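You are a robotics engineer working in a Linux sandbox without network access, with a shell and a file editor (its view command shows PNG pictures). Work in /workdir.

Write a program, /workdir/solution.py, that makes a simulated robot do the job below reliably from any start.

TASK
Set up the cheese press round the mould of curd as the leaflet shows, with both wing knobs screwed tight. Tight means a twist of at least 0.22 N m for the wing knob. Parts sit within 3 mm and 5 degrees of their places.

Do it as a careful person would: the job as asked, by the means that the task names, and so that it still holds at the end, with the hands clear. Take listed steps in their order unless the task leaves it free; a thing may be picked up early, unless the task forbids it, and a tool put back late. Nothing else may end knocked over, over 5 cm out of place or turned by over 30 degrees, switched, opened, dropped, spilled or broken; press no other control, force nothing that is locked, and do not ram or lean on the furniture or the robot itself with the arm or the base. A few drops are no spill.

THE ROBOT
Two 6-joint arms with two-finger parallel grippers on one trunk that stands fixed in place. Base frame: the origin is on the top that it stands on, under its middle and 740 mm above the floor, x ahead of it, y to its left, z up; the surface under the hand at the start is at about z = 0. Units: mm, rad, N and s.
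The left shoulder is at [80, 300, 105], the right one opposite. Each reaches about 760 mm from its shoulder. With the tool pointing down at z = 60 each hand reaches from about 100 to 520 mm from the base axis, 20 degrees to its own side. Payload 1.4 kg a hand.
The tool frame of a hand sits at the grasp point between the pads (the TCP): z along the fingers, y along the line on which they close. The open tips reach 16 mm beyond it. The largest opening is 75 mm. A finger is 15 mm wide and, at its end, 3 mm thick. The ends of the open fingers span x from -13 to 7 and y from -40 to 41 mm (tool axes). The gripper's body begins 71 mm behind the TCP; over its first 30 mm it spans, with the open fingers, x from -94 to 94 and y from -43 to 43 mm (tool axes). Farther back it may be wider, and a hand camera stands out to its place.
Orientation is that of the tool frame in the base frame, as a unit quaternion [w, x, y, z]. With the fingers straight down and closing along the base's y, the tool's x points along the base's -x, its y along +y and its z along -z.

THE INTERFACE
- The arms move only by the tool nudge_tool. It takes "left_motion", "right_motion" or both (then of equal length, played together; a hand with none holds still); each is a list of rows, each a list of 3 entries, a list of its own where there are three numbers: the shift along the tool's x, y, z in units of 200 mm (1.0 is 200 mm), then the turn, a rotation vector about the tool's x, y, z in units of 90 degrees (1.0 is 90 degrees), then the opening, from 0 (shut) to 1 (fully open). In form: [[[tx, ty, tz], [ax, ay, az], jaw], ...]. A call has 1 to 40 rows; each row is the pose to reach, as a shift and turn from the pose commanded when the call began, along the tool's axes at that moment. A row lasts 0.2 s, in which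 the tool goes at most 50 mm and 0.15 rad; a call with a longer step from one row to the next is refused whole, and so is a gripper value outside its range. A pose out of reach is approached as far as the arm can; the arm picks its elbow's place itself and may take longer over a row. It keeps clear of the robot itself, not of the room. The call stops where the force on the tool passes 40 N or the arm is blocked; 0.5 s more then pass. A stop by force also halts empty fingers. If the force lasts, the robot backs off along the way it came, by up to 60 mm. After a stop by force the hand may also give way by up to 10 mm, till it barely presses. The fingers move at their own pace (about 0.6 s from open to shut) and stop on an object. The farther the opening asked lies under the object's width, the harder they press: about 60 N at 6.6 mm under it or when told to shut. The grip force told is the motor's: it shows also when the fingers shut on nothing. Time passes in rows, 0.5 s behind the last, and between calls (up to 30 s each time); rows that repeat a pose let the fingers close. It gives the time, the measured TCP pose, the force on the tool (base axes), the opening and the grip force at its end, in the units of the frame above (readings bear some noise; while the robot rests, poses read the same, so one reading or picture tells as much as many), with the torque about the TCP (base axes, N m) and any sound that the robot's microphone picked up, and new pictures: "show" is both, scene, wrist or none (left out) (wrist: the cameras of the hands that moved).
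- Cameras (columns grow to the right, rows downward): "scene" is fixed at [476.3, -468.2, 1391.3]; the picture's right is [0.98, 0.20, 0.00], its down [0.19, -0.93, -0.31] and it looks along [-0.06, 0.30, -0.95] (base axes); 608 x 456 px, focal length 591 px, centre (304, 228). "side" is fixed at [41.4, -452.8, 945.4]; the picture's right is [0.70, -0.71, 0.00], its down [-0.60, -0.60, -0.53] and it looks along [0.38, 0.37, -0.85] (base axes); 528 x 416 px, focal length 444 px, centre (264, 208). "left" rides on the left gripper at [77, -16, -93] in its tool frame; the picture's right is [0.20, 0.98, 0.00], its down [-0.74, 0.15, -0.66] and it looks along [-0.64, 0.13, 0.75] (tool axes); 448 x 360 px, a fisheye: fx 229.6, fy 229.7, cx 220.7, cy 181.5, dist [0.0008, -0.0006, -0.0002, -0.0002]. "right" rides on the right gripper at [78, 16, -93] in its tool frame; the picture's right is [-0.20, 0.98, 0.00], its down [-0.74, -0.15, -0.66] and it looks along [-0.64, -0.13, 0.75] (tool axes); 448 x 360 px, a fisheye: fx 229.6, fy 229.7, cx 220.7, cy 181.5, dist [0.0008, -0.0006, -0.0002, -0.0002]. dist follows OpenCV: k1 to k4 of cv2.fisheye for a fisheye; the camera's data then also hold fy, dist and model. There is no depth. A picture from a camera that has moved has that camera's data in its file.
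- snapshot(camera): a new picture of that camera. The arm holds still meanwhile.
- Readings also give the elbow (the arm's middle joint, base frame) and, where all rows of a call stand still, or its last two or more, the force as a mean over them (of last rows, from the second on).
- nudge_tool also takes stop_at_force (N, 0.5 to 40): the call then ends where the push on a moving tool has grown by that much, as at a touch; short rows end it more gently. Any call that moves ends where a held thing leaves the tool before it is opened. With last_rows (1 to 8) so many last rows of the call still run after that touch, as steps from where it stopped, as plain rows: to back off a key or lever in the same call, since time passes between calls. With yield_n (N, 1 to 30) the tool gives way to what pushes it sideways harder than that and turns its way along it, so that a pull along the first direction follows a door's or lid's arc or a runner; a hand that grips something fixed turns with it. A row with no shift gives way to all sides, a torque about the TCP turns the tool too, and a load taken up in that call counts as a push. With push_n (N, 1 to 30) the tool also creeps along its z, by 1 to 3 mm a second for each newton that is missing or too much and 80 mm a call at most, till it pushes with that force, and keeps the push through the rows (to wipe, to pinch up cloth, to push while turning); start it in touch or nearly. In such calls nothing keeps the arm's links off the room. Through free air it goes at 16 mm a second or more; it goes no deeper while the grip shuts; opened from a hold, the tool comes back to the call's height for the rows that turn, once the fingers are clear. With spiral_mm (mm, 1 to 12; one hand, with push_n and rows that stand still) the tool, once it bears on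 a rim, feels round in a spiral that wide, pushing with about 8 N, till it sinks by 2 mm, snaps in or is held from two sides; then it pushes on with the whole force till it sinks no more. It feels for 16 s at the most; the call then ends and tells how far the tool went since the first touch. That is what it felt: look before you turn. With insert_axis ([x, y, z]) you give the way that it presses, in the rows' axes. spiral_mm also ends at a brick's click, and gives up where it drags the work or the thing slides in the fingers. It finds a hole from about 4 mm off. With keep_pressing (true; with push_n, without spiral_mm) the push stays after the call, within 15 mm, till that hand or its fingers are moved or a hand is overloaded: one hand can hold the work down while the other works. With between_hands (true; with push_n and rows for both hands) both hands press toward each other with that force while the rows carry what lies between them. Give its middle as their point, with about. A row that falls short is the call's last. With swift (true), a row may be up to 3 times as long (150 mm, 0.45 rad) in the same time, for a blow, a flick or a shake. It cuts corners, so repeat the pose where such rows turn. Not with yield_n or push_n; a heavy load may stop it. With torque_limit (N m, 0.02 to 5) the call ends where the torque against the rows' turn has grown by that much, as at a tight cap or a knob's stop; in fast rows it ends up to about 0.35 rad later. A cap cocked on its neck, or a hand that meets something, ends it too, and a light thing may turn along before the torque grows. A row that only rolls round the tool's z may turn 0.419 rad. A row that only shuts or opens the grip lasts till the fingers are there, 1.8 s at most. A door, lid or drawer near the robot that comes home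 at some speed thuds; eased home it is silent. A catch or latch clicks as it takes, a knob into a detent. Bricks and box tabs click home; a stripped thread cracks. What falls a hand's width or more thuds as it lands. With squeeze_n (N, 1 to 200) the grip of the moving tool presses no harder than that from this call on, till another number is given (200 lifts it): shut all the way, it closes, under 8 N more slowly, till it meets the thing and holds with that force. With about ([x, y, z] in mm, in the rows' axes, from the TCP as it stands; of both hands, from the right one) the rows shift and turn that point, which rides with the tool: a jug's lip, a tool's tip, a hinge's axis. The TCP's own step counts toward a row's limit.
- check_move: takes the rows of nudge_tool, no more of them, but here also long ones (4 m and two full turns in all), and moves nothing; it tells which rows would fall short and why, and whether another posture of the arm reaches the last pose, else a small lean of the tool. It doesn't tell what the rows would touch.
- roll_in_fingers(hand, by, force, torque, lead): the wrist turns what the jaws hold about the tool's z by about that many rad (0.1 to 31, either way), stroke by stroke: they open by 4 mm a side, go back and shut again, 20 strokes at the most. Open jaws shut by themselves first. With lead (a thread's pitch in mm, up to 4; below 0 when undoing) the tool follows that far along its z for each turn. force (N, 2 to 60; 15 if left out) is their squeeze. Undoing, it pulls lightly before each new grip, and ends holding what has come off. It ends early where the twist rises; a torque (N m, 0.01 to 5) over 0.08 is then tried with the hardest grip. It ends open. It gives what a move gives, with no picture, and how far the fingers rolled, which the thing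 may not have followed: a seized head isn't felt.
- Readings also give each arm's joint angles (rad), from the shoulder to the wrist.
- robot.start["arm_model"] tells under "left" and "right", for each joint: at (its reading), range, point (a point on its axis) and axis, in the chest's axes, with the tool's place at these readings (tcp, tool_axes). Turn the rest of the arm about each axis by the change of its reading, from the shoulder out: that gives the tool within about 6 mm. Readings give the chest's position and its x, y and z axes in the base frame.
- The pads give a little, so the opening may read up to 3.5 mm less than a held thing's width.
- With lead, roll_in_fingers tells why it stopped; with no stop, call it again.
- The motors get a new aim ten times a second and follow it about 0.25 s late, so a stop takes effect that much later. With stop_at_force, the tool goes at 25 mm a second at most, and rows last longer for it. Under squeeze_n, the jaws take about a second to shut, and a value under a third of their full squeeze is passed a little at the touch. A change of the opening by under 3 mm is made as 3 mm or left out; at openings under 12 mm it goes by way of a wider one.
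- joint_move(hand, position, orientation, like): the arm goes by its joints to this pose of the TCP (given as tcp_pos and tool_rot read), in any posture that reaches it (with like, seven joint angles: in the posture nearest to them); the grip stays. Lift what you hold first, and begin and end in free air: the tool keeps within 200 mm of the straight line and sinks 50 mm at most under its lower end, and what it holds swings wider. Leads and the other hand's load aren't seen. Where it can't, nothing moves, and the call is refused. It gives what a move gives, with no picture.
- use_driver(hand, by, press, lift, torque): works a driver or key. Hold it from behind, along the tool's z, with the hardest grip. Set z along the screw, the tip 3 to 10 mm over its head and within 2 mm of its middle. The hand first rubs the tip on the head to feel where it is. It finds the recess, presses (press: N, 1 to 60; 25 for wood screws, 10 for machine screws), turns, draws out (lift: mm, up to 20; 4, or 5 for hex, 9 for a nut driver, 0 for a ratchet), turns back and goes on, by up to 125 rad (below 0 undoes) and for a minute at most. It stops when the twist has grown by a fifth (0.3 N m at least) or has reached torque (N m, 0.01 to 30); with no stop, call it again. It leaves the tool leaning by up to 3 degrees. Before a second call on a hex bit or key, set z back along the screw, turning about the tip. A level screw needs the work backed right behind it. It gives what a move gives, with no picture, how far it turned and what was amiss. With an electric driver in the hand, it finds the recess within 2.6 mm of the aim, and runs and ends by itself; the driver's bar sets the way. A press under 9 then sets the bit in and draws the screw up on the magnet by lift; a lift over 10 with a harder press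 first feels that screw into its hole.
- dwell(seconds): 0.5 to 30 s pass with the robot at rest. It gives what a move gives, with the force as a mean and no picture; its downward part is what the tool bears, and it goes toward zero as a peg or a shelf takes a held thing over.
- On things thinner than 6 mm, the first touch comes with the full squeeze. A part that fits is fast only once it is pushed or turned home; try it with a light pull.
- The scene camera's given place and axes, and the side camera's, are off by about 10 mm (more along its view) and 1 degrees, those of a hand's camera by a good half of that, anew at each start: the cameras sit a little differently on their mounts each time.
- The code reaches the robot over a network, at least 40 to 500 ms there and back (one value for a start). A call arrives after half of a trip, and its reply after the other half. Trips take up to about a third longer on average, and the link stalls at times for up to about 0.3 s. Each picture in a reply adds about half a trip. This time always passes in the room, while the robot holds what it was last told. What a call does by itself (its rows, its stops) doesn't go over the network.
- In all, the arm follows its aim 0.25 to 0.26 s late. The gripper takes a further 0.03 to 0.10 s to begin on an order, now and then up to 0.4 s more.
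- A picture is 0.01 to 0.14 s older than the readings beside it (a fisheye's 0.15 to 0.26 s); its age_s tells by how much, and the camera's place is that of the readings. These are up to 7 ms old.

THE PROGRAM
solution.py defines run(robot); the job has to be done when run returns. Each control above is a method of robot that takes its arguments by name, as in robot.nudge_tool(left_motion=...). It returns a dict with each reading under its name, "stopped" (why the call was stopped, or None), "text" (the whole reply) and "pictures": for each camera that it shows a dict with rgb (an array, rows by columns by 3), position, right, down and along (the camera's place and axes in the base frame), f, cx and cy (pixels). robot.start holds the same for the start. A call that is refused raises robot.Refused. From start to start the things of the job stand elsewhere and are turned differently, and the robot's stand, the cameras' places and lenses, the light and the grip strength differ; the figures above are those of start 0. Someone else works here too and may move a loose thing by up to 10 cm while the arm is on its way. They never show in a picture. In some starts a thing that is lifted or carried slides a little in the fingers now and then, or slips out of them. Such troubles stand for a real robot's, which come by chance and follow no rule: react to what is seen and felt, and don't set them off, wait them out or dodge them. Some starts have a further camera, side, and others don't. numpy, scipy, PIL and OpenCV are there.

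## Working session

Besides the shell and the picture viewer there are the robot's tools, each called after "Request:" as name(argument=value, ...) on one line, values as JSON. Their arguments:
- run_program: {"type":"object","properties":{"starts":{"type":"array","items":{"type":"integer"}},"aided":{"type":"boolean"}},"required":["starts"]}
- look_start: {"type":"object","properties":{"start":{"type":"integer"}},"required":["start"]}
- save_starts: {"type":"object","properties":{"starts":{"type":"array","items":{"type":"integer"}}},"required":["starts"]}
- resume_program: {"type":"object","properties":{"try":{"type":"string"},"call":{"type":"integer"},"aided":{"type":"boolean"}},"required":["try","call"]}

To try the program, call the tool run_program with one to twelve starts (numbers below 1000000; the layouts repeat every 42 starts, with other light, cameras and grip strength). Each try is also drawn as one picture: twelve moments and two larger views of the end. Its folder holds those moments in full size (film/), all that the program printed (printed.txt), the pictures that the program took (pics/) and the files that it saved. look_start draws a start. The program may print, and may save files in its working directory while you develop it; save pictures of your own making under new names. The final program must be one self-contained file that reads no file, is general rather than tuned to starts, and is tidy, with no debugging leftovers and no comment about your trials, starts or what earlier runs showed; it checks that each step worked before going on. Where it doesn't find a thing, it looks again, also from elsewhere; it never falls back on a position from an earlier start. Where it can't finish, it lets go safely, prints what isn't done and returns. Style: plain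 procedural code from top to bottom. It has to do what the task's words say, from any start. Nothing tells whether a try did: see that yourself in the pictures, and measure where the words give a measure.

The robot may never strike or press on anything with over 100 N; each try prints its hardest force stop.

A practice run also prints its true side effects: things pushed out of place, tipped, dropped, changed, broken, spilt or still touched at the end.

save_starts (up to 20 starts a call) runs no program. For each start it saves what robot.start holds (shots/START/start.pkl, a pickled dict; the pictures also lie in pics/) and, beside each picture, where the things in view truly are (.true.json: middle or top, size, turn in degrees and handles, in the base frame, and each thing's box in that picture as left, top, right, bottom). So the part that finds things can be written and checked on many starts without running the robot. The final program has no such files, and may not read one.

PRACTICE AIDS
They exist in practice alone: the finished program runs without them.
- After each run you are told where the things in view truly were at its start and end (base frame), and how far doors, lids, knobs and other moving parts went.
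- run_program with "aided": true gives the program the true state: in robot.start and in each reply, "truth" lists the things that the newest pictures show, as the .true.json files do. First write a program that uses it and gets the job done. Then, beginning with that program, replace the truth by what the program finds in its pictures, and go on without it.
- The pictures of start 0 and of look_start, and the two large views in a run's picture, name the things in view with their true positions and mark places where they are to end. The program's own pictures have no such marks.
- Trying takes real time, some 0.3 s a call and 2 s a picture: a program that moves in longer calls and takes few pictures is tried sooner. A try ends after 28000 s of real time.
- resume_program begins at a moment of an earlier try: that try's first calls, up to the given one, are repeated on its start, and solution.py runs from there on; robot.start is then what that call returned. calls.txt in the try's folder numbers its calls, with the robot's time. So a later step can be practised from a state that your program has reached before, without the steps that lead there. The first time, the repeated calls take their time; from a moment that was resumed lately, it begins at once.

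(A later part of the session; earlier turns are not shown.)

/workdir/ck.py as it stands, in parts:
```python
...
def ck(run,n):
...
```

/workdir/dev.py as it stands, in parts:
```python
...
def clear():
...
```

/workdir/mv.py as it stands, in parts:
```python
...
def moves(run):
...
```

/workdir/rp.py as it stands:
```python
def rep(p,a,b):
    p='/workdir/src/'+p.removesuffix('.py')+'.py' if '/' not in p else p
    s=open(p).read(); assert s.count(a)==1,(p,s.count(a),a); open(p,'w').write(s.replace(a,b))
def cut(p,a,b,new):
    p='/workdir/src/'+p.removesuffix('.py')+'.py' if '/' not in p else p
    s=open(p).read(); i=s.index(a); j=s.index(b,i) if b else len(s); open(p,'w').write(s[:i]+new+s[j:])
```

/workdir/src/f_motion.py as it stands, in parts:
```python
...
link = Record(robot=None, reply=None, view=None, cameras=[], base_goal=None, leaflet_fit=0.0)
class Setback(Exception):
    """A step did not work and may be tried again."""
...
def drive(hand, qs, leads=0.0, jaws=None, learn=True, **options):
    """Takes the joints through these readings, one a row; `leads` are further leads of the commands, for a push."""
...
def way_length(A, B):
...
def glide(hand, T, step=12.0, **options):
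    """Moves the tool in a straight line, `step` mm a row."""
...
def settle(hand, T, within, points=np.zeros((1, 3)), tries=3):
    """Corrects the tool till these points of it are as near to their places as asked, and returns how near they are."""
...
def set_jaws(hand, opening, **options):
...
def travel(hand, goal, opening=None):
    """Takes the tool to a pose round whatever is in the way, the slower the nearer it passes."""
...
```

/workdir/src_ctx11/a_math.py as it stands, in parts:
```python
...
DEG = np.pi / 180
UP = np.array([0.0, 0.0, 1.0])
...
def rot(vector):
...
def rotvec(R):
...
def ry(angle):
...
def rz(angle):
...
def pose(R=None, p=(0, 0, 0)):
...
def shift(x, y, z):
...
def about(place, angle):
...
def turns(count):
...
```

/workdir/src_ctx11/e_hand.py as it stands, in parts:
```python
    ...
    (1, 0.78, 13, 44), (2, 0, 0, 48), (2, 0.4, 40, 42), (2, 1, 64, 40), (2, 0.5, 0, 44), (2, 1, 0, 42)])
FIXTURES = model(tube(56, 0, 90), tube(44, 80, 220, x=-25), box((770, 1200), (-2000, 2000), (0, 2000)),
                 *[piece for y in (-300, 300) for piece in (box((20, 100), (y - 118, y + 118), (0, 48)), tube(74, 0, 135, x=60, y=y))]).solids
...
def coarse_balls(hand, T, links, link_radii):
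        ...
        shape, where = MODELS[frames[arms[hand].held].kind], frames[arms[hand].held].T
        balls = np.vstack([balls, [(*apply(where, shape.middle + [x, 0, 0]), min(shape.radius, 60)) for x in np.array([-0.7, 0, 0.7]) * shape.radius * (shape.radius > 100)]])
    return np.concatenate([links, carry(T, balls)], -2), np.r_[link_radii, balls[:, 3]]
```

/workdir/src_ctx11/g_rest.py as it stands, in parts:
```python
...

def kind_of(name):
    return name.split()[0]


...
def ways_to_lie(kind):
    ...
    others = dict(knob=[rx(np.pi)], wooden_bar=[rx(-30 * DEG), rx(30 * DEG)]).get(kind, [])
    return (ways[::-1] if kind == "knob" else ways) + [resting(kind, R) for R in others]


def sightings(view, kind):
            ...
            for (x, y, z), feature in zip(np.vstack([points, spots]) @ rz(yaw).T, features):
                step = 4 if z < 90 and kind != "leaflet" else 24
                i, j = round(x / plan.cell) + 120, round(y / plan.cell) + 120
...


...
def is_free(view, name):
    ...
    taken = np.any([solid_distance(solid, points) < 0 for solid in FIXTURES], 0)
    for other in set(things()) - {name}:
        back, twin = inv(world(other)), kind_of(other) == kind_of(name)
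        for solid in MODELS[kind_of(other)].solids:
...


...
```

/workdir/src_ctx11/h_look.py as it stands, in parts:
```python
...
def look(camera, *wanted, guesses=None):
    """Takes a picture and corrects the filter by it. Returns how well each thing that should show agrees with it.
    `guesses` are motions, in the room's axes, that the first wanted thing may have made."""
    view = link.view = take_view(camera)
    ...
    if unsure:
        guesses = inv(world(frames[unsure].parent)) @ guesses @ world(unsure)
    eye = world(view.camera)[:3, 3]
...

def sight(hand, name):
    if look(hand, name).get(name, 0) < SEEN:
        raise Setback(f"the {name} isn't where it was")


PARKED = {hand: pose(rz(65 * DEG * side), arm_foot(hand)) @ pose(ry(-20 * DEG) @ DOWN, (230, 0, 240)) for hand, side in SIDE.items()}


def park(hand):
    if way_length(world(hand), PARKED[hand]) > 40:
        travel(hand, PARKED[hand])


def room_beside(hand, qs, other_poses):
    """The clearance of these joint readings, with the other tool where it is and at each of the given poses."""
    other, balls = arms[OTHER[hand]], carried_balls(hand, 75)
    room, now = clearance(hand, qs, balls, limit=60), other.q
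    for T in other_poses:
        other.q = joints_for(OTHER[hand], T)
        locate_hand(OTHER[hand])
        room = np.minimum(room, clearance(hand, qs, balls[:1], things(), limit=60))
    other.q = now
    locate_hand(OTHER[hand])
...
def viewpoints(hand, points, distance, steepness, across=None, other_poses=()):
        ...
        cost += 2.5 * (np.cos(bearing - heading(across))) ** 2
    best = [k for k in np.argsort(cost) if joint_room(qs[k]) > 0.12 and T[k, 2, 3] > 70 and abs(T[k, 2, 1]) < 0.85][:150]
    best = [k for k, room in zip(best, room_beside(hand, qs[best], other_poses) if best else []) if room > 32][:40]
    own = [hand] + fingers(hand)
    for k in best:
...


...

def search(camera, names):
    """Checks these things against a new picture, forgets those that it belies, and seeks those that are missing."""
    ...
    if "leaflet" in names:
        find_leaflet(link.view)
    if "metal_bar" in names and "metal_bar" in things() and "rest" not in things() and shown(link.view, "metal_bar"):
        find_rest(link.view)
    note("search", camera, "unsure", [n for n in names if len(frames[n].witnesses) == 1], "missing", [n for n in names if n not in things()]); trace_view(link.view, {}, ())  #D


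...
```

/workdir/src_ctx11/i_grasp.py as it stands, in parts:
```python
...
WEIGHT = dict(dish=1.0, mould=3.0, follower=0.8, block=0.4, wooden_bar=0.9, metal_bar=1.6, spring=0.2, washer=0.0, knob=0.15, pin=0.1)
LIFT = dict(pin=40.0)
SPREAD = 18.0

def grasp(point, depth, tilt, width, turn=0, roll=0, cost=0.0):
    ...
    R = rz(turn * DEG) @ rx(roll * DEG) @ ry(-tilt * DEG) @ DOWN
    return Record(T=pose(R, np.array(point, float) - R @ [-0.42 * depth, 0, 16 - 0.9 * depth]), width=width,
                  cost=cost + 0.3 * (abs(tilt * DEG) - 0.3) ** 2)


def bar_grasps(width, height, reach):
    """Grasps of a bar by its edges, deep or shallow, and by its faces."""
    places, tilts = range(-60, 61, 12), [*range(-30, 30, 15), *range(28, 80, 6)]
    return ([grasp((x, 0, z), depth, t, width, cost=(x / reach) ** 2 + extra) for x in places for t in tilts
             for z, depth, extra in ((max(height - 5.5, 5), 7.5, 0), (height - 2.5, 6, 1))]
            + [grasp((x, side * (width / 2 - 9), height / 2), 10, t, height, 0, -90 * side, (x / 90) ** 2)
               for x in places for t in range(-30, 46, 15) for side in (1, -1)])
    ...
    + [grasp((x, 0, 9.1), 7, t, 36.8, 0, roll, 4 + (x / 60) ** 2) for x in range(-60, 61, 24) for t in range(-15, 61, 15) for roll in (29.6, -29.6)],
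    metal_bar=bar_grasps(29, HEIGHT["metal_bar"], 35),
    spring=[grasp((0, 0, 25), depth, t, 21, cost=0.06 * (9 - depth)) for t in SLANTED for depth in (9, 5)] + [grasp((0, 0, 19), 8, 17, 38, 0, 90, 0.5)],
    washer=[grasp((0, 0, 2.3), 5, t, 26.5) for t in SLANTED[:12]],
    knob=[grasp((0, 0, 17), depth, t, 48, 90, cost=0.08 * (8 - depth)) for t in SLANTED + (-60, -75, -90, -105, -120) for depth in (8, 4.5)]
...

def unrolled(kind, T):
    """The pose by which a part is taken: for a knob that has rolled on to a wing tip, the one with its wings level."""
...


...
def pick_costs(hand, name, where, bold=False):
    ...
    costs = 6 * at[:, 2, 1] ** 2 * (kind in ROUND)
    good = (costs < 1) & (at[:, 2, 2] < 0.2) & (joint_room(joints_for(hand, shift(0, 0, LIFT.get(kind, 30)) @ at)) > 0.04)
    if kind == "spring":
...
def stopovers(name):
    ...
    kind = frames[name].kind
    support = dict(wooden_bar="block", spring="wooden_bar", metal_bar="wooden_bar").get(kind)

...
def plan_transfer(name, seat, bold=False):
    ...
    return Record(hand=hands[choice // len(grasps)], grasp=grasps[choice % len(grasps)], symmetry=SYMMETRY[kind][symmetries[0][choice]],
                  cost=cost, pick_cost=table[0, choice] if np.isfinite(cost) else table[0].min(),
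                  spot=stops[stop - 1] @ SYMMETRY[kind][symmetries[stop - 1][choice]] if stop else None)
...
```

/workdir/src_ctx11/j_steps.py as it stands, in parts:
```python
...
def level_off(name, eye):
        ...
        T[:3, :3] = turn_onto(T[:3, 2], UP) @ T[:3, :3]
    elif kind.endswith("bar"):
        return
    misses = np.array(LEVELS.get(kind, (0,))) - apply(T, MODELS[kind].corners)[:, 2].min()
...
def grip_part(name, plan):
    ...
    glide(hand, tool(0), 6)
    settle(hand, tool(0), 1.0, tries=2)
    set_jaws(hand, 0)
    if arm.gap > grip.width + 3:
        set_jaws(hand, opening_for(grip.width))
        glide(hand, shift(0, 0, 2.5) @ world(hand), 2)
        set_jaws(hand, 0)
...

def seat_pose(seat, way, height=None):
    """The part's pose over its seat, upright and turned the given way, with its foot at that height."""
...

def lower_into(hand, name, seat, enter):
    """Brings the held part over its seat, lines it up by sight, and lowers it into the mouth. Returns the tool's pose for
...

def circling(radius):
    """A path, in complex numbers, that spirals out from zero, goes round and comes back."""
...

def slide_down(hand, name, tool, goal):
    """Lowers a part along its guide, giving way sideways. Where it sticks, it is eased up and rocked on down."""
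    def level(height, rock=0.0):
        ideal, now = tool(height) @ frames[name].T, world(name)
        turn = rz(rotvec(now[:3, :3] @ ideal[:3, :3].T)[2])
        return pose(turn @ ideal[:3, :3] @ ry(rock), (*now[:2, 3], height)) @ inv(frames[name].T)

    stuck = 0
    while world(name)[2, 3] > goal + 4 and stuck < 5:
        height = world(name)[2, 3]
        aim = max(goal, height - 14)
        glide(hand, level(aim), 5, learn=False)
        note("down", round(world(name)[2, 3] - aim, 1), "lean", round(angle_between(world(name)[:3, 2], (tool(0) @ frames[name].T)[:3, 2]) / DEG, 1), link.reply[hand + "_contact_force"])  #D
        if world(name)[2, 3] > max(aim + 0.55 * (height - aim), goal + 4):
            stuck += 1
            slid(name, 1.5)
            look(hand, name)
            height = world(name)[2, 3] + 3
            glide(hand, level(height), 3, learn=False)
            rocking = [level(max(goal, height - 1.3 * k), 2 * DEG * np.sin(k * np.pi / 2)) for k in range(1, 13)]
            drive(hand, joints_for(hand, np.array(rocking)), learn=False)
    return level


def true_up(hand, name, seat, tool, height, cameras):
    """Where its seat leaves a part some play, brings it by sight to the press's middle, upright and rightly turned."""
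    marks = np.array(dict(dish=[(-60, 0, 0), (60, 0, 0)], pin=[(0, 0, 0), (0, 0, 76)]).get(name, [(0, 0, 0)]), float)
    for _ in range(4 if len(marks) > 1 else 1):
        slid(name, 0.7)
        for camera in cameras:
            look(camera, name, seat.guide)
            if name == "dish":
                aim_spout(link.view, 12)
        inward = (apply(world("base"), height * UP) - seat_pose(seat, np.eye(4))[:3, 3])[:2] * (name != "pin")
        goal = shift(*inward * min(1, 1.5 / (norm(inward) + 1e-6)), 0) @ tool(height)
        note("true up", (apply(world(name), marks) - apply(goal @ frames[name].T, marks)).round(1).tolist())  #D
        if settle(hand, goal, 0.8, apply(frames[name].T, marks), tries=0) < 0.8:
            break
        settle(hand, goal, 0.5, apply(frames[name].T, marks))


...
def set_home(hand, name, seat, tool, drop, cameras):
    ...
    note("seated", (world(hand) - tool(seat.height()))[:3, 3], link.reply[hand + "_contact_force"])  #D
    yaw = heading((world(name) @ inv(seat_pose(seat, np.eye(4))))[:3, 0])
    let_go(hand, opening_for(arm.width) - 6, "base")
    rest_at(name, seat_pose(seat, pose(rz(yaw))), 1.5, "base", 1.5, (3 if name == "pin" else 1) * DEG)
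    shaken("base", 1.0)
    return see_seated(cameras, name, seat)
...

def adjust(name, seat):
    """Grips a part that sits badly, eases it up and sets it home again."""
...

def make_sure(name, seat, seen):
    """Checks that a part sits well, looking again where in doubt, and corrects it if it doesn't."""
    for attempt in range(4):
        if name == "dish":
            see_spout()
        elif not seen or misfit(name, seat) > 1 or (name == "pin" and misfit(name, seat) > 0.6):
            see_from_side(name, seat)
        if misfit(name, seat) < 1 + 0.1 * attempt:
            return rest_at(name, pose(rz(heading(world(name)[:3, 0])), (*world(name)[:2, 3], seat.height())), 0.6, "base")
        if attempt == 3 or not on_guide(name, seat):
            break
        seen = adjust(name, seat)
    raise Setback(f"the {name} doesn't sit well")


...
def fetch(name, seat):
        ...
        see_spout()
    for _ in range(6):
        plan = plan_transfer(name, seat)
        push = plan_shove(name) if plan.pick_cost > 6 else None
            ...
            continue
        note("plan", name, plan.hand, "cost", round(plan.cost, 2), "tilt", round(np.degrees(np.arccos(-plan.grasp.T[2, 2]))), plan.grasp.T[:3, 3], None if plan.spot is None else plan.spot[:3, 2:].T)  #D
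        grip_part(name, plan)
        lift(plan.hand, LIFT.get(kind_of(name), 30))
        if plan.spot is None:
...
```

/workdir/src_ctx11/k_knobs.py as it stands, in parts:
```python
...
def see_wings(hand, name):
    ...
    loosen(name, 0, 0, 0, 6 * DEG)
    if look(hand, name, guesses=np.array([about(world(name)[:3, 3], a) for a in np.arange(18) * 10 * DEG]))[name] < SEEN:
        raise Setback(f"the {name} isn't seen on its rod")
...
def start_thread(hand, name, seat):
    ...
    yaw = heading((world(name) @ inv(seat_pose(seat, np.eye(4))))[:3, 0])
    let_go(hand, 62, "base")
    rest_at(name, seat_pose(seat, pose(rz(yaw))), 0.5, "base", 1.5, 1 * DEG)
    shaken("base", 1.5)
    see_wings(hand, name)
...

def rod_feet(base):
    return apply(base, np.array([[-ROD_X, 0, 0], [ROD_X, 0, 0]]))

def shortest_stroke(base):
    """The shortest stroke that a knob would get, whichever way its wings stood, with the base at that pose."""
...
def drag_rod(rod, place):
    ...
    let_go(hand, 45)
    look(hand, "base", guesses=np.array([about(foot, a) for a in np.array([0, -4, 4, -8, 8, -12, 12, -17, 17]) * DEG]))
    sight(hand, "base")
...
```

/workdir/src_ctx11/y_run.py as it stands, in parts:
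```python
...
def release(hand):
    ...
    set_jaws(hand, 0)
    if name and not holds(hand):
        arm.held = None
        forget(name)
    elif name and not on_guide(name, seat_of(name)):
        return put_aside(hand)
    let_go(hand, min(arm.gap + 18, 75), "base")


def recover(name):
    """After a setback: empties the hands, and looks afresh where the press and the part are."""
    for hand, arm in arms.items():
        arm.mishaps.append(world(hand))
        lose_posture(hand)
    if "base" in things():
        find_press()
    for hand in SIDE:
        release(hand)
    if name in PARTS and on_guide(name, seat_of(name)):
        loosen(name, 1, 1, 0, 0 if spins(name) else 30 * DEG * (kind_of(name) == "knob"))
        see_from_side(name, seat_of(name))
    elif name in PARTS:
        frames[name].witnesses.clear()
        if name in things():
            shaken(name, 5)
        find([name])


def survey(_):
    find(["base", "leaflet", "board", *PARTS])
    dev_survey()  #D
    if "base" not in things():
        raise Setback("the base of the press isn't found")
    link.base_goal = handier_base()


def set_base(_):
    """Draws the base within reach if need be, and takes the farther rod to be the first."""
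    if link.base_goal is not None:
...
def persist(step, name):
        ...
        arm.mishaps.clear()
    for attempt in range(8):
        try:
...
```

View /workdir/v/a.png

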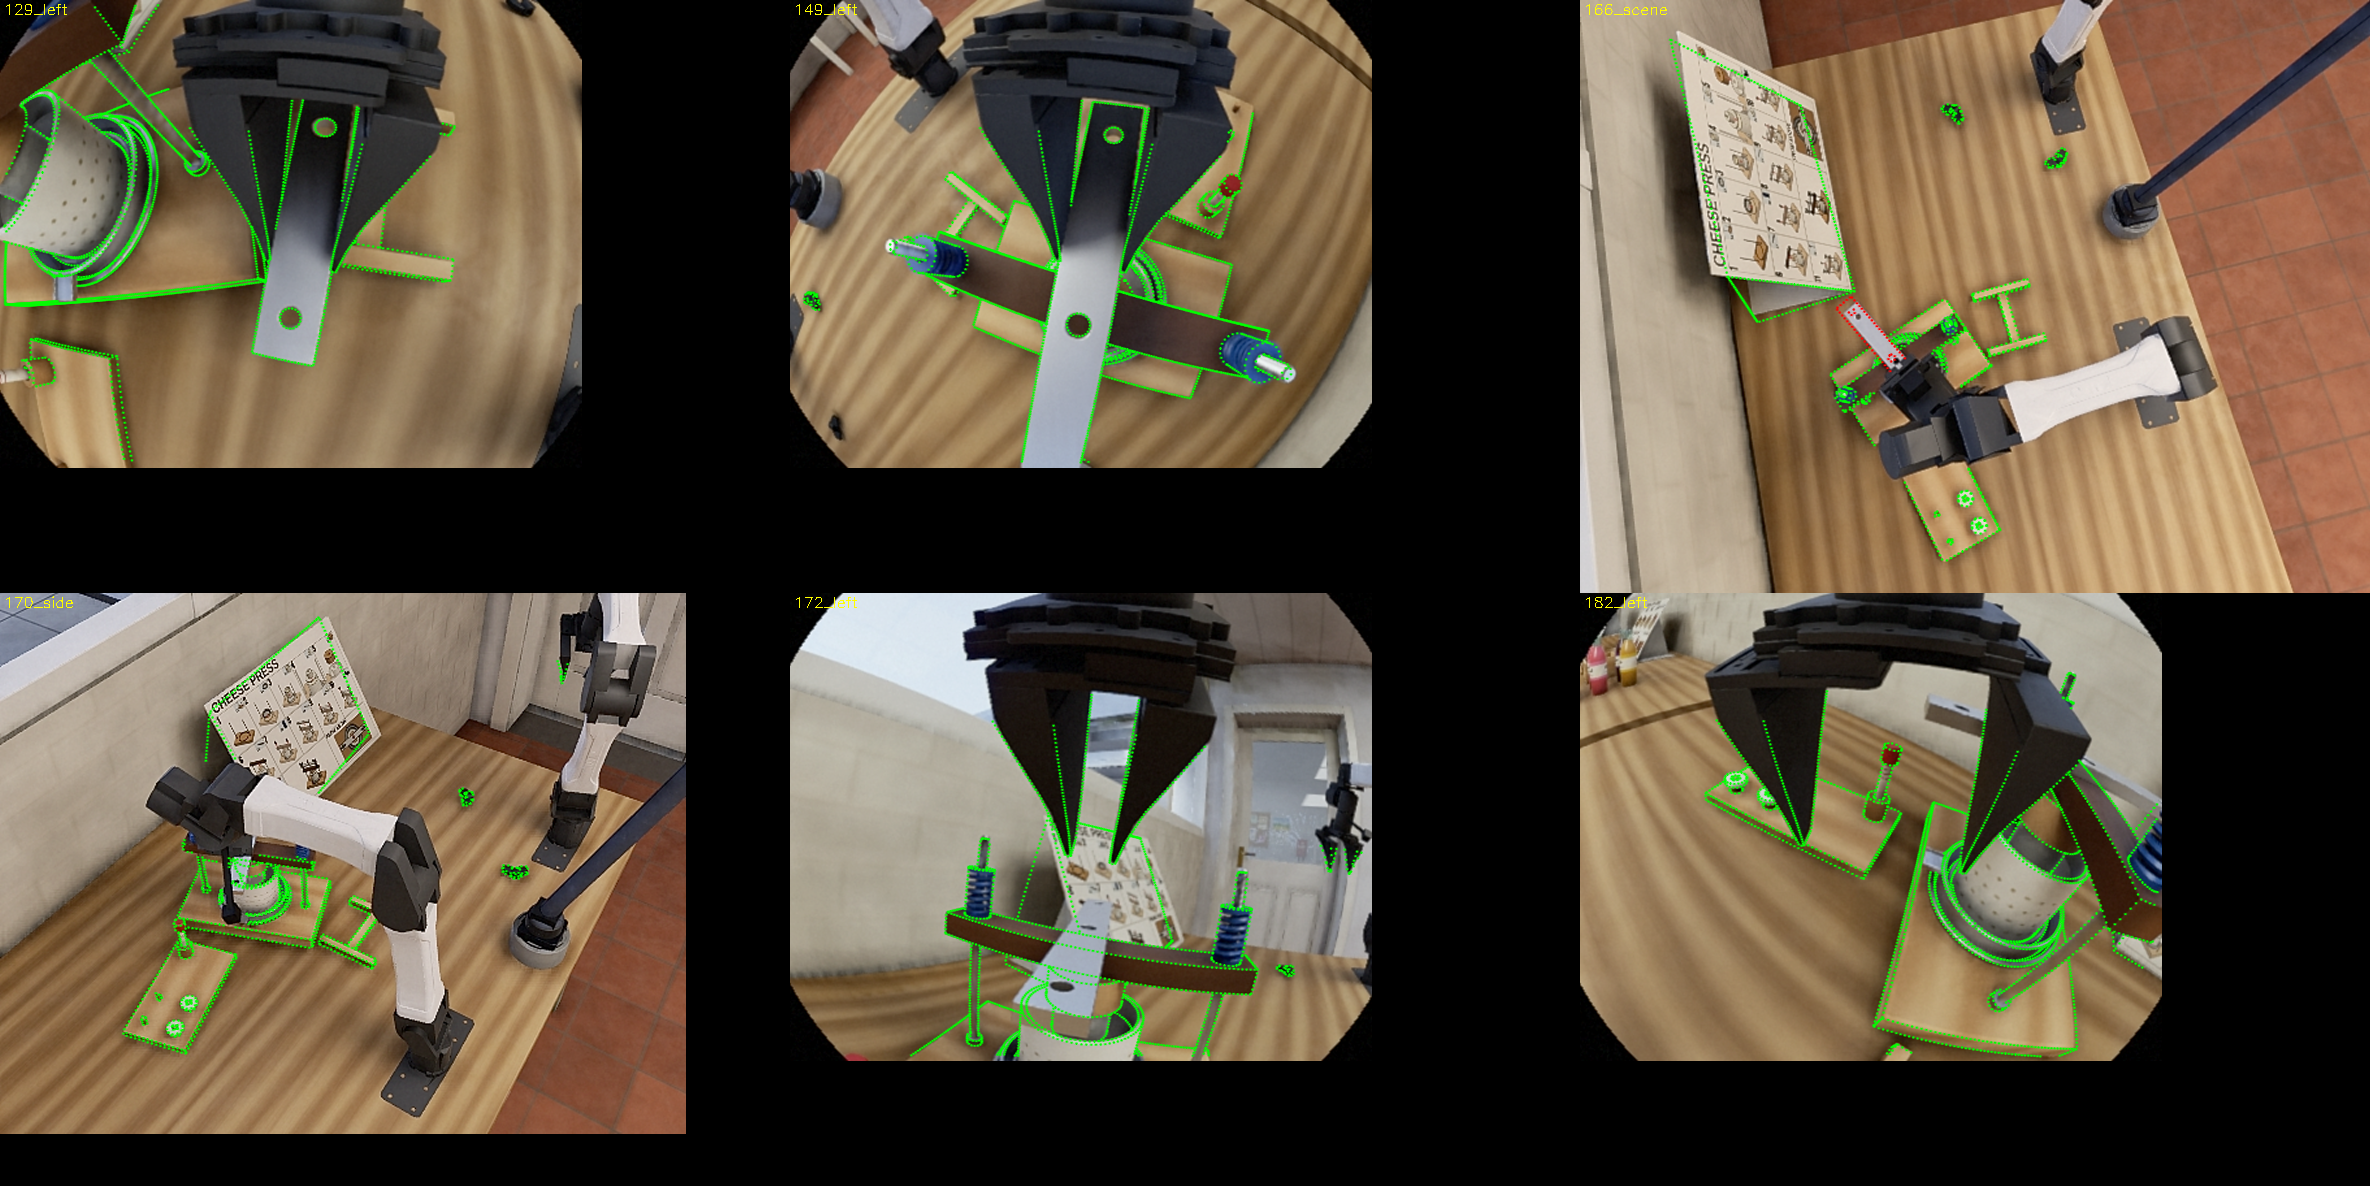

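```bash
cd /workdir && cat > t42.py <<'E'
from ck import *
ck('049_start5',813)
import itertools
rows=[]
for f in glob.glob('runs/04*/moves.pkl'):
    fh=open(f,'rb')
    while True:
        try: m=pickle.load(fh)
        except Exception: break
        h=m['hand']; arms[h].errors=np.zeros(15)
        c,r=link_balls(h,m['q']); T=fk(h,m['q']); b=hand_balls(h,75); c=np.vstack([c,carry(T,b)]); r=np.r_[r,b[:,3]]
        d=np.hypot(c[:,0]+25,c[:,1])-r; d=np.where(c[:,2]>200,d,999); k=d.argmin()
        if d[k]<70: rows.append((round(d[k]),f[5:-10],m['call'],k,c[k].round().tolist(),round(np.abs(m['rows'][-1]-m['q']).max()/DEG,1)))
for r in sorted(rows)[:45:2]: print(r)
E
./py t42.py
```

```text
(-39, '049_start5', 829, np.int64(7), [-23.0, 1.0, 340.0], np.float64(1.2))
(-30, '049_start5', 882, np.int64(7), [-26.0, -12.0, 341.0], np.float64(8.4))
(-26, '049_start5', 872, np.int64(7), [-18.0, -15.0, 352.0], np.float64(6.9))
(-20, '049_start5', 862, np.int64(7), [-11.0, -17.0, 332.0], np.float64(8.5))
(-18, '049_start5', 886, np.int64(7), [-10.0, -18.0, 326.0], np.float64(8.2))
(-18, '049_start5', 888, np.int64(7), [-9.0, -18.0, 326.0], np.float64(8.4))
(-17, '049_start5', 865, np.int64(7), [-8.0, -18.0, 328.0], np.float64(8.7))
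(-13, '049_start5', 889, np.int64(7), [-6.0, -23.0, 319.0], np.float64(8.3))
(-12, '049_start5', 890, np.int64(7), [-6.0, -23.0, 320.0], np.float64(9.2))
(-12, '049_start5', 893, np.int64(7), [-6.0, -23.0, 318.0], np.float64(8.3))
(-11, '049_start5', 868, np.int64(7), [-5.0, -23.0, 318.0], np.float64(8.2))
(-11, '049_start5', 870, np.int64(7), [-5.0, -23.0, 317.0], np.float64(8.1))
(-4, '049_start5', 840, np.int64(9), [14.0, -19.0, 469.0], np.float64(18.4))
(57, '049_start5', 906, np.int64(11), [51.0, -61.0, 220.0], np.float64(1.2))
(57, '049_start5', 911, np.int64(11), [50.0, -62.0, 221.0], np.float64(1.4))
(60, '049_start21', 53, np.int64(145), [41.0, 24.0, 262.0], np.float64(1.4))
(64, '049_start5', 820, np.int64(7), [81.0, -2.0, 331.0], np.float64(1.7))
(69, '041_start19', 523, np.int64(7), [86.0, 10.0, 331.0], np.float64(1.3))
(69, '041_start19', 526, np.int64(6), [83.0, -25.0, 333.0], np.float64(1.5))
(69, '041_start19', 528, np.int64(7), [86.0, 9.0, 335.0], np.float64(1.9))
```

```bash
cd /workdir && ./py - <<'E'
from rp import *
# --- fixtures, balls
rep('e_hand','tube(44, 80, 220, x=-25),','tube(44, 80, 1200, x=-25),')
rep('e_hand','''        balls = np.vstack([balls, [(*apply(where, shape.middle + [x, 0, 0]), min(shape.radius, 60)) for x in np.array([-0.7, 0, 0.7]) * shape.radius * (shape.radius > 100)]])
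''','''        spread_along = [(x, 28) for x in range(-95, 96, 38)] if shape.radius > 100 else [(0, shape.radius)]
        balls = np.vstack([balls, [(*apply(where, shape.middle + [x, 0, 0]), radius) for x, radius in spread_along]])
''')
# --- viewpoints
rep('h_look','''    best = [k for k in np.argsort(cost) if joint_room(qs[k]) > 0.12 and T[k, 2, 3] > 70 and abs(T[k, 2, 1]) < 0.85][:150]
    best = [k for k, room in zip(best, room_beside(hand, qs[best], other_poses) if best else []) if room > 32][:40]
''','''    order = np.argsort(cost)
    reachable, best = order[((joint_room(qs) > 0.12) & (T[:, 2, 3] > 70) & (np.abs(T[:, 2, 1]) < 0.85))[order]], []
    for first in range(0, len(reachable), 150):
        batch = reachable[first:first + 150]
        best += list(batch[room_beside(hand, qs[batch], other_poses) > 32][:40])
        if len(best) > 12:
            break
''')
# --- look with absolute guesses
rep('h_look','`guesses` are motions, in the room\'s axes, that the first wanted thing may have made."""','`guesses` are poses that the first wanted thing may have, the likeliest first."""')
rep('h_look','guesses = inv(world(frames[unsure].parent)) @ guesses @ world(unsure)','guesses = inv(world(frames[unsure].parent)) @ guesses')
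rep('k_knobs','guesses=np.array([about(world(name)[:3, 3], a) for a in np.arange(18) * 10 * DEG]))[name]','guesses=world(name) @ turns(36)[:18])[name]')
rep('k_knobs','for a in np.array([0, -4, 4, -8, 8, -12, 12, -17, 17]) * DEG]))','for a in np.array([0, -4, 4, -8, 8, -12, 12, -17, 17]) * DEG]) @ world("base"))')
rep('h_look','''def sight(hand, name):
    if look(hand, name).get(name, 0) < SEEN:
        raise Setback(f"the {name} isn't where it was")
''','''def sight(hand, name):
    """Looks at a thing where it should be; a part that isn't seen well there may be perched askew."""
    seen = look(hand, name).get(name, 0)
    if seen < 0.45 and name != "base" and not frames[name].parent:
        corners, middle = apply(world(name), MODELS[kind_of(name)].corners), middle_of(name)
        leans = [pose(rot(axis * angle * DEG), middle) @ shift(*-middle) for angle in (0, 10, 20, 30) for axis in turns(8 if angle else 1)[:, :3, 0]]
        loosen(name, 2, 1.5, 3 * DEG, 0)
        guesses = [shift(0, 0, corners[:, 2].min() - apply(lean, corners)[:, 2].min()) @ lean for lean in leans]
        seen = look(hand, name, guesses=guesses @ world(name))[name]
    if seen < SEEN:
        raise Setback(f"the {name} isn't where it was")


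def see_held(hand, mm):
    """Looks how a part sits in the fingers, where it may have slid by some mm; one that isn't seen well may have swivelled far."""
    name = arms[hand].held
    slid(name, mm)
    if look(hand, name).get(name, 1) < 0.45:
        slid(name, 3)
        swivels = [pose(ry(angle * DEG), (0, 0, 10)) @ shift(0, 0, -10) for angle in sorted(range(-42, 43, 7), key=abs)]
        look(hand, name, guesses=world(hand) @ swivels @ frames[name].T)
''')
# --- board
rep('g_rest','for other in set(things()) - {name}:\n        back, twin','for other in set(things()) - {name, "board" if kind_of(name) in ("washer", "pin") else name}:\n        back, twin')
rep('h_look','''def search(camera, names):''','''def turn_board():
    """The board looks much the same from both ends; the sides on which the pin and the washers stand tell which is which."""
    places = {name: apply(inv(world("board")), middle_of(name)) for name in things() if kind_of(name) in ("pin", "washer")}
    if sum(y if name == "pin" else -y for name, (x, y, _) in places.items() if abs(x) < 90 and abs(y) < 45) < -15:
        block, both = frames["board"].block, np.kron(np.eye(2), rz(np.pi))
        frames["board"].T = frames["board"].T @ pose(rz(np.pi))
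        belief.cov[:, block] = belief.cov[:, block] @ both
        belief.cov[block, :] = both.T @ belief.cov[block, :]


def search(camera, names):''')
rep('h_look','''        find_leaflet(link.view)
''','''        find_leaflet(link.view)
    if "board" in names and "board" in things():
        turn_board()
''')
# --- detector: on top of the press
rep('g_rest','''    return (ways[::-1] if kind == "knob" else ways) + [resting(kind, R) for R in others]
''','''    ways = (ways[::-1] if kind == "knob" else ways) + [resting(kind, R) for R in others]
    support = STOPOVER_SUPPORT.get(kind)
    if support in things() and frames[support].parent:
        ways.append(shift(0, 0, world(support)[2, 3] + HEIGHT[support]) @ RESTING[kind][0])
    return ways
''')
rep('g_rest','step = 4 if z < 90 and kind','step = 4 if z - T[2, 3] < 90 and kind')
rep('g_rest','''

def kind_of(name):''','''STOPOVER_SUPPORT = dict(wooden_bar="block", spring="wooden_bar", metal_bar="wooden_bar")


def kind_of(name):''')
rep('i_grasp','''support = dict(wooden_bar="block", spring="wooden_bar", metal_bar="wooden_bar").get(kind)''','support = STOPOVER_SUPPORT.get(kind)')
# --- skimming grasps
rep('i_grasp','''width=width,
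                  cost=cost + 0.3 * (abs(tilt * DEG) - 0.3) ** 2)
''','''width=width,
                  cost=cost + 0.3 * (abs(tilt * DEG) - 0.3) ** 2, press=0.0)


def skim(x, tilt, width, cost):
    """A grasp of a thin part that lies flat: the fingers come down just clear of what it lies on, and are pressed on to that."""
    R = ry(-tilt * DEG) @ DOWN
    corner = np.array([x - 5.25 * (1 - tilt / 45), 0, 1.8])
    return Record(T=pose(R, corner - R @ [FINGER[0, 1], 0, FINGER[0, 0]]), width=width, cost=cost + 0.3 * (tilt * DEG) ** 2, press=3.0)
''')
rep('i_grasp','''HEIGHT["metal_bar"], 35),''','''HEIGHT["metal_bar"], 35) + [skim(x, t, 29, 1.5 + (x / 30) ** 2) for x in range(-36, 37, 12) for t in range(0, 61, 10)],''')
rep('i_grasp','''for t in SLANTED[:12]],''','''for t in SLANTED[:12]] + [skim(0, t, 26.5, 1.5) for t in SLANTED[:11]],''')
rep('j_steps','''    settle(hand, tool(0), 1.0, tries=2)
    set_jaws(hand, 0)
''','''    settle(hand, tool(0), 1.0, tries=2)
    if grip.press:
        glide(hand, shift(0, 0, -grip.press) @ tool(0), 1.5, learn=False)
    set_jaws(hand, 0)
''')
rep('j_steps','''    elif kind.endswith("bar"):
        return''','''    elif kind.endswith("bar") or kind == "washer":
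        return''')
# --- lift clear of a rod
rep('i_grasp','LIFT = dict(pin=40.0)\n','')
rep('i_grasp','''def unrolled(kind, T):''','''def holes_of(kind):
    return np.array([[-ROD_X, 0, 0], [ROD_X, 0, 0]]) if kind.endswith("bar") else np.zeros((1, 3))


def rod_feet(base):
    return apply(base, holes_of("bar"))


def lift_for(kind, where):
    """How far a part at that pose has to be lifted to come clear, be it of a rod that it is on."""
    holes = apply(where, holes_of(kind))
    on_rod = norm((holes[:, None] - rod_feet(world("base")))[..., :2]).min() < 7
    return max(40 if kind == "pin" else 30, on_rod * (ROD_TOP + 12 - holes[:, 2].min()))


def unrolled(kind, T):''')
rep('i_grasp','LIFT.get(kind, 30)','lift_for(kind, where)')
cut('k_knobs','def rod_feet(base):','def shortest_stroke','')
rep('i_grasp','pick_cost=table[0, choice] if np.isfinite(cost) else table[0].min(),','pick_cost=table[0].min(),')
cut('j_steps','    for _ in range(6):\n        plan = plan_transfer','        note("plan"','''    for attempt in range(6):
        plan = plan_transfer(name, seat)
        push = plan_shove(name) if plan.pick_cost > (6 if attempt == 0 else 15) else None
        if push and push.cost < 1.5 * plan.pick_cost:
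            note("shove", name, push.hand, round(push.cost, 1), round(plan.pick_cost, 1), push.way, push.tool[:3, 2:].T)  #D
            shove(name, push)
            continue
''')
rep('j_steps','lift(plan.hand, LIFT.get(kind_of(name), 30))','lift(plan.hand, lift_for(kind_of(name), world(name)))')
E
grep -n "see_held\|slid(name" src/*.py
```

```text
src/h_look.py:38:def slid(name, mm):
src/h_look.py:153:def see_held(hand, mm):
src/h_look.py:156:    slid(name, mm)
src/h_look.py:158:        slid(name, 3)
src/j_steps.py:66:    slid(name, 1.5)
src/j_steps.py:129:    slid(name, 1.0)
src/j_steps.py:144:    slid(name, 2.0)
src/j_steps.py:164:        slid(name, 2.0)
src/j_steps.py:220:            slid(name, 1.5)
src/j_steps.py:233:        slid(name, 0.7)
```

```bash
cd /workdir && grep -ah "placed .* seen" runs/049*/log.txt | sed 's/.*placed \([a-z_]*\).* seen \[\([^]]*\)\].*/\1 \2/' | awk '{a[$1]=a[$1]" "$2(NF>2?"/"$3:"")} END{for(k in a) print k,a[k]}'; grep -ah "down " runs/049*/log.txt | awk '$4>7' | wc -l; ./py summ.py 049 | cut -c1-260 | head -14
```

```text
dish  0.64 0.64 0.68 0.72 0.72 0.7 0.6 0.69 0.74 0.61 0.71 0.68 0.67 0.69 0.69 0.7 0.59 0.57 0.63 0.62 0.64 0.63 0.62/0.68 0.76
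washer  0.66 0.66 0.63 0.53 0.62 0.61 0.68 0.53 0.7 0.57 0.5 0.6 0.49 0.43 0.53 0.59 0.53
block  0.79 0.74 0.74 0.66 0.75 0.68 0.76 0.77 0.66 0.77 0.73 0.75
metal_bar  0.69 0.65 0.56 0.63 0.68 0.73 0.66 0.63 0.62 0.44
mould  0.7 0.7 0.69 0.55 0.66 0.74 0.66 0.65 0.59 0.71 0.65 0.63
pin  0.79/0.53 0.72/0.49 0.8 0.72/0.53 0.7 0.65/0.52 0.71/0.66 0.7/0.65 0.7 0.59/0.61 0.72
wooden_bar  0.78 0.71 0.8 0.84 0.6 0.77 0.92 0.75 0.73 0.8 0.18 0.77 0.77 0.78 0.84
follower  0.68 0.69 0.71 0.61 0.69 0.73 0.73 0.7 0.72 0.53 0.63 0.66
knob  0.61
spring  0.81 0.77 0.73 0.7 0.77 0.71 0.61 0.62 0.75 0.7 0.81 0.8 0.72 0.79 0.58 0.72 0.6 0.58 0.67 0.66 0.81 0.67
17
start0 base:41 dish:182g4e2r5b2 mould:36 fol:39 block:32 W:40d1 s1:90g3d3b1 s2:29 M:35r2 w1:26 w2:29 k1:37 tk1:554 k2:37 tk2:182 Tk2:119 Tk1:86 pin:40
start1 dish:66e2r4 mould:32 fol:30 block:30 W:53g2 s1:30 s2:29 M:52g2 w1:24 w2:27 k1:35 tk1:167 k2:34 tk2:169 Tk2:147 Tk1:89 pin:51
start2 dish:94g2 mould:42b1 fol:33 block:35 W:30 s1:49g2 s2:31d1 M:790b8
start4 dish:97g3 mould:47b1 fol:34 block:27 W:33 s1:47g2 s2:32 M:31r2 w1:30 w2:25 k1:31 tk1:546 k2:31 tk2:193 Tk2:74 Tk1:114 pin:50
start5 dish:173g4e3r9 mould:33 fol:33 block:31 W:50r4d5 s1:28 s2:34d1 M:152g3e5r20b1 w1:23 w2:26 k1:57g2 tk1:162 k2:121g3b5 tk2:196 Tk2:183 Tk1:473
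start7 dish:65e2r4 mould:32 fol:36 block:30 W:56g2 s1:28 s2:32 M:45g2 w1:24 w2:26 k1:236b2 k2:31 tk2:164 Tk2:155 Tk1:56 pin:45
start9 dish:32 mould:30 fol:32 block:32 W:59g2d2 s1:34 s2:35 M:52g2r2 w1:28 w2:365b8
start15 dish:80g2 mould:32 fol:28 block:32 W:59g2r3 s1:28 s2:51g2 M:46g2 w1:26 w2:25 k1:29 tk1:166 k2:35 tk2:170 Tk2:140 Tk1:86 pin:39
start17 base:43 dish:117g3b1 mould:36 fol:31 block:54g2 W:59g2r2d1 s1:45g2 s2:58g2d1 M:30r2 w1:32 w2:25 k1:33 tk1:204 k2:85g2e2r8 tk2:145 Tk2:171 Tk1:78 pin:41
start21 dish:30 mould:47b1 fol:31 block:26 W:54g2d1 s1:28 s2:31 M:49g2 w1:31 w2:27 k1:53g2 tk1:159 k2:34 tk2:173 Tk2:168 Tk1:94 pin:60
start28 base:46 dish:96g3 mould:40b1 fol:30 block:69g3b1 W:28 s1:34d1 s2:25 M:229g5b4 w1:153e4r16b8
start34 base:45 dish:65g2 mould:30 fol:35 block:52g2 W:466g3e5r16b8
```

```bash
cd /workdir && ./py - <<'E'
from rp import *
cut('j_steps','def lower_into(','def circling(','''def plumb(name, tool, height, rock=0.0):
    """The tool's pose that has the held part upright, or rocked a little, at that height and right under where it is."""
    ideal, now = tool(height) @ frames[name].T, world(name)
    turn = rz(rotvec(now[:3, :3] @ ideal[:3, :3].T)[2])
    return pose(turn @ ideal[:3, :3] @ ry(rock), (*now[:2, 3], height)) @ inv(frames[name].T)


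def off_guide(name, seat):
    """How far sideways a part's holes are from the guides that should run through them."""
    holes = holes_of(frames[name].kind)
    return norm((apply(world(name), holes)[:, None] - apply(seat_pose(seat, np.eye(4)), holes))[..., :2]).min(1).max()


def runs_free(hand, name, seat, tool, lowest, cameras):
    """Whether a bar that seems to have entered slides on, and is then seen with a rod through each end."""
    aim = max(seat.entry() - 22, lowest)
    glide(hand, plumb(name, tool, aim), 4, learn=False)
    slid(name, 2.0)
    for camera in cameras:
        look(camera, name, seat.guide)
    ends = apply(world(name), holes_of("bar"))[:, 2]
    note("runs free", ends - seat.entry(), round(aim - seat.entry()), round(off_guide(name, seat), 1))  #D
    return ends.max() < max(aim + 5, seat.entry() - 14) and off_guide(name, seat) < 5


def lower_into(hand, name, seat, enter):
    """Brings the held part over its seat, lines it up by sight, and lowers it into the mouth. Returns the tool's pose for
    each height of the part, the height over the seat at which the part is to be let go, and the cameras that watch it."""
    arm, kind, cameras = arms[hand], frames[name].kind, [hand]

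    def tool(height):
        return seat_pose(seat, seat.ways[way], height) @ inv(frames[name].T)

    def holes():
        return apply(frames[name].T, holes_of(kind))

    see_held(hand, 1.0)
    for _ in range(3):
        held_as = frames[name].T
        cost, way, drop = (v[0] for v in place_costs(hand, name, seat, inv(held_as)[None], [arm.width], True))
        note("place", name, "cost", round(cost, 2), "drop", drop)  #D
        if not np.isfinite(cost):
            raise Setback(f"the {name} can't be put in as it is held")
        travel(hand, tool(seat.entry() + 20))
        check_hold(hand)
        see_held(hand, 2.0)
        if way_length(held_as, frames[name].T) < 30:
            break
    for attempt in range(4):
        if attempt == (0 if kind in ("wooden_bar", "metal_bar", "knob", "pin") else 1):
            cameras = second_eye(hand, apply(tool(seat.entry()), holes()), [tool(seat.entry()), tool(seat.height() + drop)])
        glide(hand, tool(seat.entry() + 10), 8)
        for _ in range(4):
            seen = [look(camera, name, seat.guide).get(seat.guide, SEEN) for camera in cameras]
            if max(seen) < 0.6 * SEEN:
                raise Setback("the press isn't where it was")
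            off = settle(hand, tool(seat.entry() + 6), 2.5, holes(), tries=0)
            settle(hand, tool(seat.entry() + 6), 0.6, holes())
            note("lined up", len(cameras), round(off, 1), (apply(world(hand), holes()) - apply(tool(seat.entry()), holes())).round(1).tolist())  #D
            dev_rel(name)  #D
            if off < 2.5:
                break
        check_hold(hand)
        if enter(hand, name, tool, holes(), seat):
            if not kind.endswith("bar") or runs_free(hand, name, seat, tool, seat.height() + drop + 2, cameras):
                return tool, drop, cameras
        glide(hand, tool(seat.entry() + 12), 6)
        check_hold(hand)
        shaken("base", 1.5)
        lose_posture(hand)
        see_held(hand, 2.0)
    raise Setback(f"the {name} doesn't go in")


''')
cut('j_steps','def slide_down(','def adjust(','''def slide_down(hand, name, tool, goal):
    """Lowers a part along its guide, giving way sideways. Where it sticks, it is eased up and rocked on down."""
    stuck = 0
    while world(name)[2, 3] > goal + 4:
        height = world(name)[2, 3]
        aim = max(goal, height - 14)
        glide(hand, plumb(name, tool, aim), 5, learn=False)
        note("down", round(world(name)[2, 3] - aim, 1), "lean", round(angle_between(world(name)[:3, 2], (tool(0) @ frames[name].T)[:3, 2]) / DEG, 1), link.reply[hand + "_contact_force"])  #D
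        if world(name)[2, 3] > max(aim + 0.55 * (height - aim), goal + 4):
            stuck += 1
            if stuck > 4:
                return False
            see_held(hand, 1.5)
            height = world(name)[2, 3] + 3
            glide(hand, plumb(name, tool, height), 3, learn=False)
            rocking = [plumb(name, tool, max(goal, height - 1.3 * k), 2 * DEG * np.sin(k * np.pi / 2)) for k in range(1, 13)]
            drive(hand, joints_for(hand, np.array(rocking)), learn=False)
    return True


def off_middle(name):
    """How far, and which way, a part of the stack stands off the press's middle."""
    return world("base")[:2, :2] @ apply(inv(world("base")) @ world(name), HEIGHT[name] / 2 * UP)[:2]


def stack_under(name):
    return STACK[:STACK.index(name)] if name in STACK else []


def true_up(hand, name, seat, tool, height, cameras):
    """Where its seat leaves a part some play, brings it by sight to the press's middle, upright and rightly turned. If the
    mould under it stands off the middle, the part first goes beyond by that play, to draw the mould along."""
    marks = np.array(dict(dish=[(-60, 0, 0), (60, 0, 0)], pin=[(0, 0, 0), (0, 0, 76)]).get(name, [(0, 0, 0)]), float)
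    for attempt in range(5):
        slid(name, 0.7)
        for part in stack_under(name):
            shaken(part, 0.8)
        for camera in cameras:
            look(camera, name, seat.guide)
            if name == "dish":
                aim_spout(link.view, 12)
        inward = (apply(world("base"), height * UP) - seat_pose(seat, np.eye(4))[:3, 3])[:2] * (name in STACK)
        if name in PLAY_OF_MOULD and attempt < 3 and norm(off_middle("mould")) > 1.7:
            inward -= unit(off_middle("mould")) * PLAY_OF_MOULD[name]
        goal = shift(*inward, 0) @ tool(height)
        note("true up", (apply(world(name), marks) - apply(goal @ frames[name].T, marks)).round(1).tolist(), [off_middle(part).round(1).tolist() for part in stack_under(name)])  #D
        if settle(hand, goal, 0.9, apply(frames[name].T, marks), tries=0) < 0.9:
            break
        settle(hand, goal, 0.5, apply(frames[name].T, marks))


def see_seated(cameras, name, seat):
    """Looks how a part has come to rest: in its seat, caught on the way down, or with one end beside its rod. Returns
    how well it is seen."""
    bar, seen = name.endswith("bar"), []
    for camera in cameras[::-1]:
        ideal = seat_pose(seat, np.eye(4))
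        yaw = heading((inv(ideal) @ world(name))[:3, 0])
        ideal = ideal @ pose(rz(yaw - bar * wrap(yaw, np.pi)))
        caught = [ideal @ pose(ry(lean * DEG), up * UP) for up in np.arange(0, seat.entry() - seat.height() + 5, 4) for lean in (0, -3, 3, -6, 6)[:1 + 4 * bar]]
        beside = [about(foot, angle * DEG) @ ideal for foot in rod_feet(world("base")) for angle in (-6, 6) if bar]
        seen.append(look(camera, name, guesses=np.array([world(name), *caught, *beside]))[name])
    note("placed", name, "seen", np.array(seen), (inv(world("base")) @ world(name))[:3, 3], "high", round(world(name)[2, 3] - seat.height(), 1), "lean", round(angle_between(world(name)[:3, 2], UP) / DEG, 1))  #D
    return max(seen)


def take_as_seated(name, seat):
    yaw = heading((world(name) @ inv(seat_pose(seat, np.eye(4))))[:3, 0])
    rest_at(name, seat_pose(seat, pose(rz(yaw))), 1.5, "base", 1.5, (3 if name == "pin" else 1) * DEG)


def set_home(hand, name, seat, tool, drop, cameras):
    """Slides the held part from the mouth of its seat on down, lets it go, and tells whether it is then seen there."""
    arm = arms[hand]
    if slide_down(hand, name, tool, seat.height() + drop + 2):
        if seat.guide_z < ROD_TOP:
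            true_up(hand, name, seat, tool, seat.height() + drop + 2, cameras)
        arm.weight *= 0.5
        glide(hand, plumb(name, tool, seat.height() + drop - 2 * (drop == 0)), 2, learn=False)
    note("seated", (world(hand) - tool(seat.height()))[:3, 3], link.reply[hand + "_contact_force"])  #D
    let_go(hand, opening_for(arm.width) - 6, "base")
    take_as_seated(name, seat)
    for part in ["base", *stack_under(name)]:
        shaken(part, 0.9)
    return see_seated(cameras, name, seat) > 1.3 * SEEN


def on_guide(name, seat):
    """Whether a part is in the mouth of its seat, or lower down in it."""
    if frames[name].kind is None:
        return False
    over = world(name)[2, 3] - seat.height()
    return off_guide(name, seat) < 7 and -12 < over < max(seat.entry() - seat.height() - 2, 3.5) and world(name)[2, 2] > 0.96


def misfit(name, seat):
    """How far a part is from its place, as a share of what is good enough to leave. The block answers for the whole stack."""
    T, ideal = world(name), seat_pose(seat, np.eye(4))
    if seat.guide_z < ROD_TOP:
        offs = [(apply(T, HEIGHT[kind_of(name)] / 2 * UP) - ideal[:3, 3])[:2]] + [off_middle(part) for part in STACK[1:] if name == "block"]
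        sideways = norm(offs).max() / 2.3
    else:
        sideways = off_guide(name, seat) / 4.5
    turn = abs(wrap(heading(T[:3, 0]) - heading(ideal[:3, 0]), np.pi)) * (name == "dish")
    note("misfit", round(sideways, 2), round(T[2, 3] - ideal[2, 3], 1), round(angle_between(T[:3, 2], UP) / DEG, 1), round(turn / DEG, 1))  #D
    return max(sideways, (T[2, 3] - ideal[2, 3]) / 2.8, angle_between(T[:3, 2], UP) / (3.2 * DEG), turn / (2.6 * DEG))


def see_from_side(name, seat, least=SEEN):
    """Looks at a part in the press once more, square to the last line of sight."""
    hand = go_to_see([middle_of(name) + HEIGHT[kind_of(name)] / 2 * UP], 170, 0.6, middle_of(name) - world(link.view.camera)[:3, 3])
    shaken(name, 0.5)
    if see_seated([hand] if hand else link.cameras, name, seat) < least:
        forget(name)
        raise Setback(f"the {name} isn't seen in its seat")


''')
cut('j_steps','def make_sure(','\n\n# ----','''def make_sure(name, seat, seen):
    """Checks that a part sits well, looking again where in doubt, and corrects it if it doesn't."""
    for attempt in range(6):
        if name == "dish":
            see_spout()
        elif not seen or misfit(name, seat) > (0.6 if name == "pin" else 1):
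            see_from_side(name, seat)
        if misfit(name, seat) < (1 + 0.08 * attempt if attempt < 5 else 1.8):
            return rest_at(name, pose(rz(heading(world(name)[:3, 0])), (*world(name)[:2, 3], seat.height())), 0.6, "base")
        if attempt == 5 or not on_guide(name, seat):
            break
        seen = adjust(name, seat)
    raise Setback(f"the {name} doesn't sit well")
''')
rep('j_steps','''def seat_pose(seat, way, height=None):''','''STACK = ["dish", "mould", "follower", "block"]
PLAY_OF_MOULD = dict(follower=1.0, block=2.5)


def seat_pose(seat, way, height=None):''')
rep('j_steps','''    look(hand, name)
    travel(hand, tool(30))
    check_hold(hand)
    look(hand, name)
''','''    see_held(hand, 0.5)
    travel(hand, tool(30))
    check_hold(hand)
    see_held(hand, 1.5)
''')
rep('k_knobs','''    yaw = heading((world(name) @ inv(seat_pose(seat, np.eye(4))))[:3, 0])
    let_go(hand, 62, "base")
    rest_at(name, seat_pose(seat, pose(rz(yaw))), 0.5, "base", 1.5, 1 * DEG)
''','''    let_go(hand, 62, "base")
    take_as_seated(name, seat, 0.5)
''')
rep('j_steps','def take_as_seated(name, seat):','def take_as_seated(name, seat, mm=1.5):')
rep('j_steps','pose(rz(yaw))), 1.5, "base", 1.5, (3','pose(rz(yaw))), mm, "base", 1.5, (3')
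cut('y_run','    if name and not holds(hand):','def survey','''    if name and not holds(hand):
        arm.held = None
        if off_guide(name, seat_of(name)) < 8:
            take_as_seated(name, seat_of(name))
        else:
            forget(name)
    elif name and not on_guide(name, seat_of(name)):
        return put_aside(hand)
    let_go(hand, min(arm.gap + 18, 75), "base")


def recover(name):
    """After a setback: empties the hands, and looks afresh where the press and the part are. A part that lies nowhere
    about is sought in its seat."""
    for hand, arm in arms.items():
        arm.mishaps.append(world(hand))
        lose_posture(hand)
    if "base" in things():
        find_press()
    for hand in SIDE:
        release(hand)
    if name not in PARTS:
        return
    seat = seat_of(name)
    if not on_guide(name, seat):
        frames[name].witnesses.clear()
        if name in things():
            shaken(name, 5)
        find([name])
        if name in things():
            return
        take_as_seated(name, seat)
    loosen(name, 1, 1, 0, 30 * DEG * (kind_of(name) == "knob"))
    see_from_side(name, seat, 1.3 * SEEN)


''')
rep('y_run','for attempt in range(8):','for attempt in range(10):')
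E
sed -n '/^def release/,/^def recover/p' src/y_run.py
```

```text
def release(hand):
    """Empties a hand: a part is left in its seat if it is in, and else set aside."""
    arm, name = arms[hand], arms[hand].held
    if arm.jaw > 0.1:
        return
    set_jaws(hand, 0)
    if name and not holds(hand):
        arm.held = None
        if off_guide(name, seat_of(name)) < 8:
            take_as_seated(name, seat_of(name))
        else:
            forget(name)
    elif name and not on_guide(name, seat_of(name)):
        return put_aside(hand)
    let_go(hand, min(arm.gap + 18, 75), "base")


def recover(name):
```

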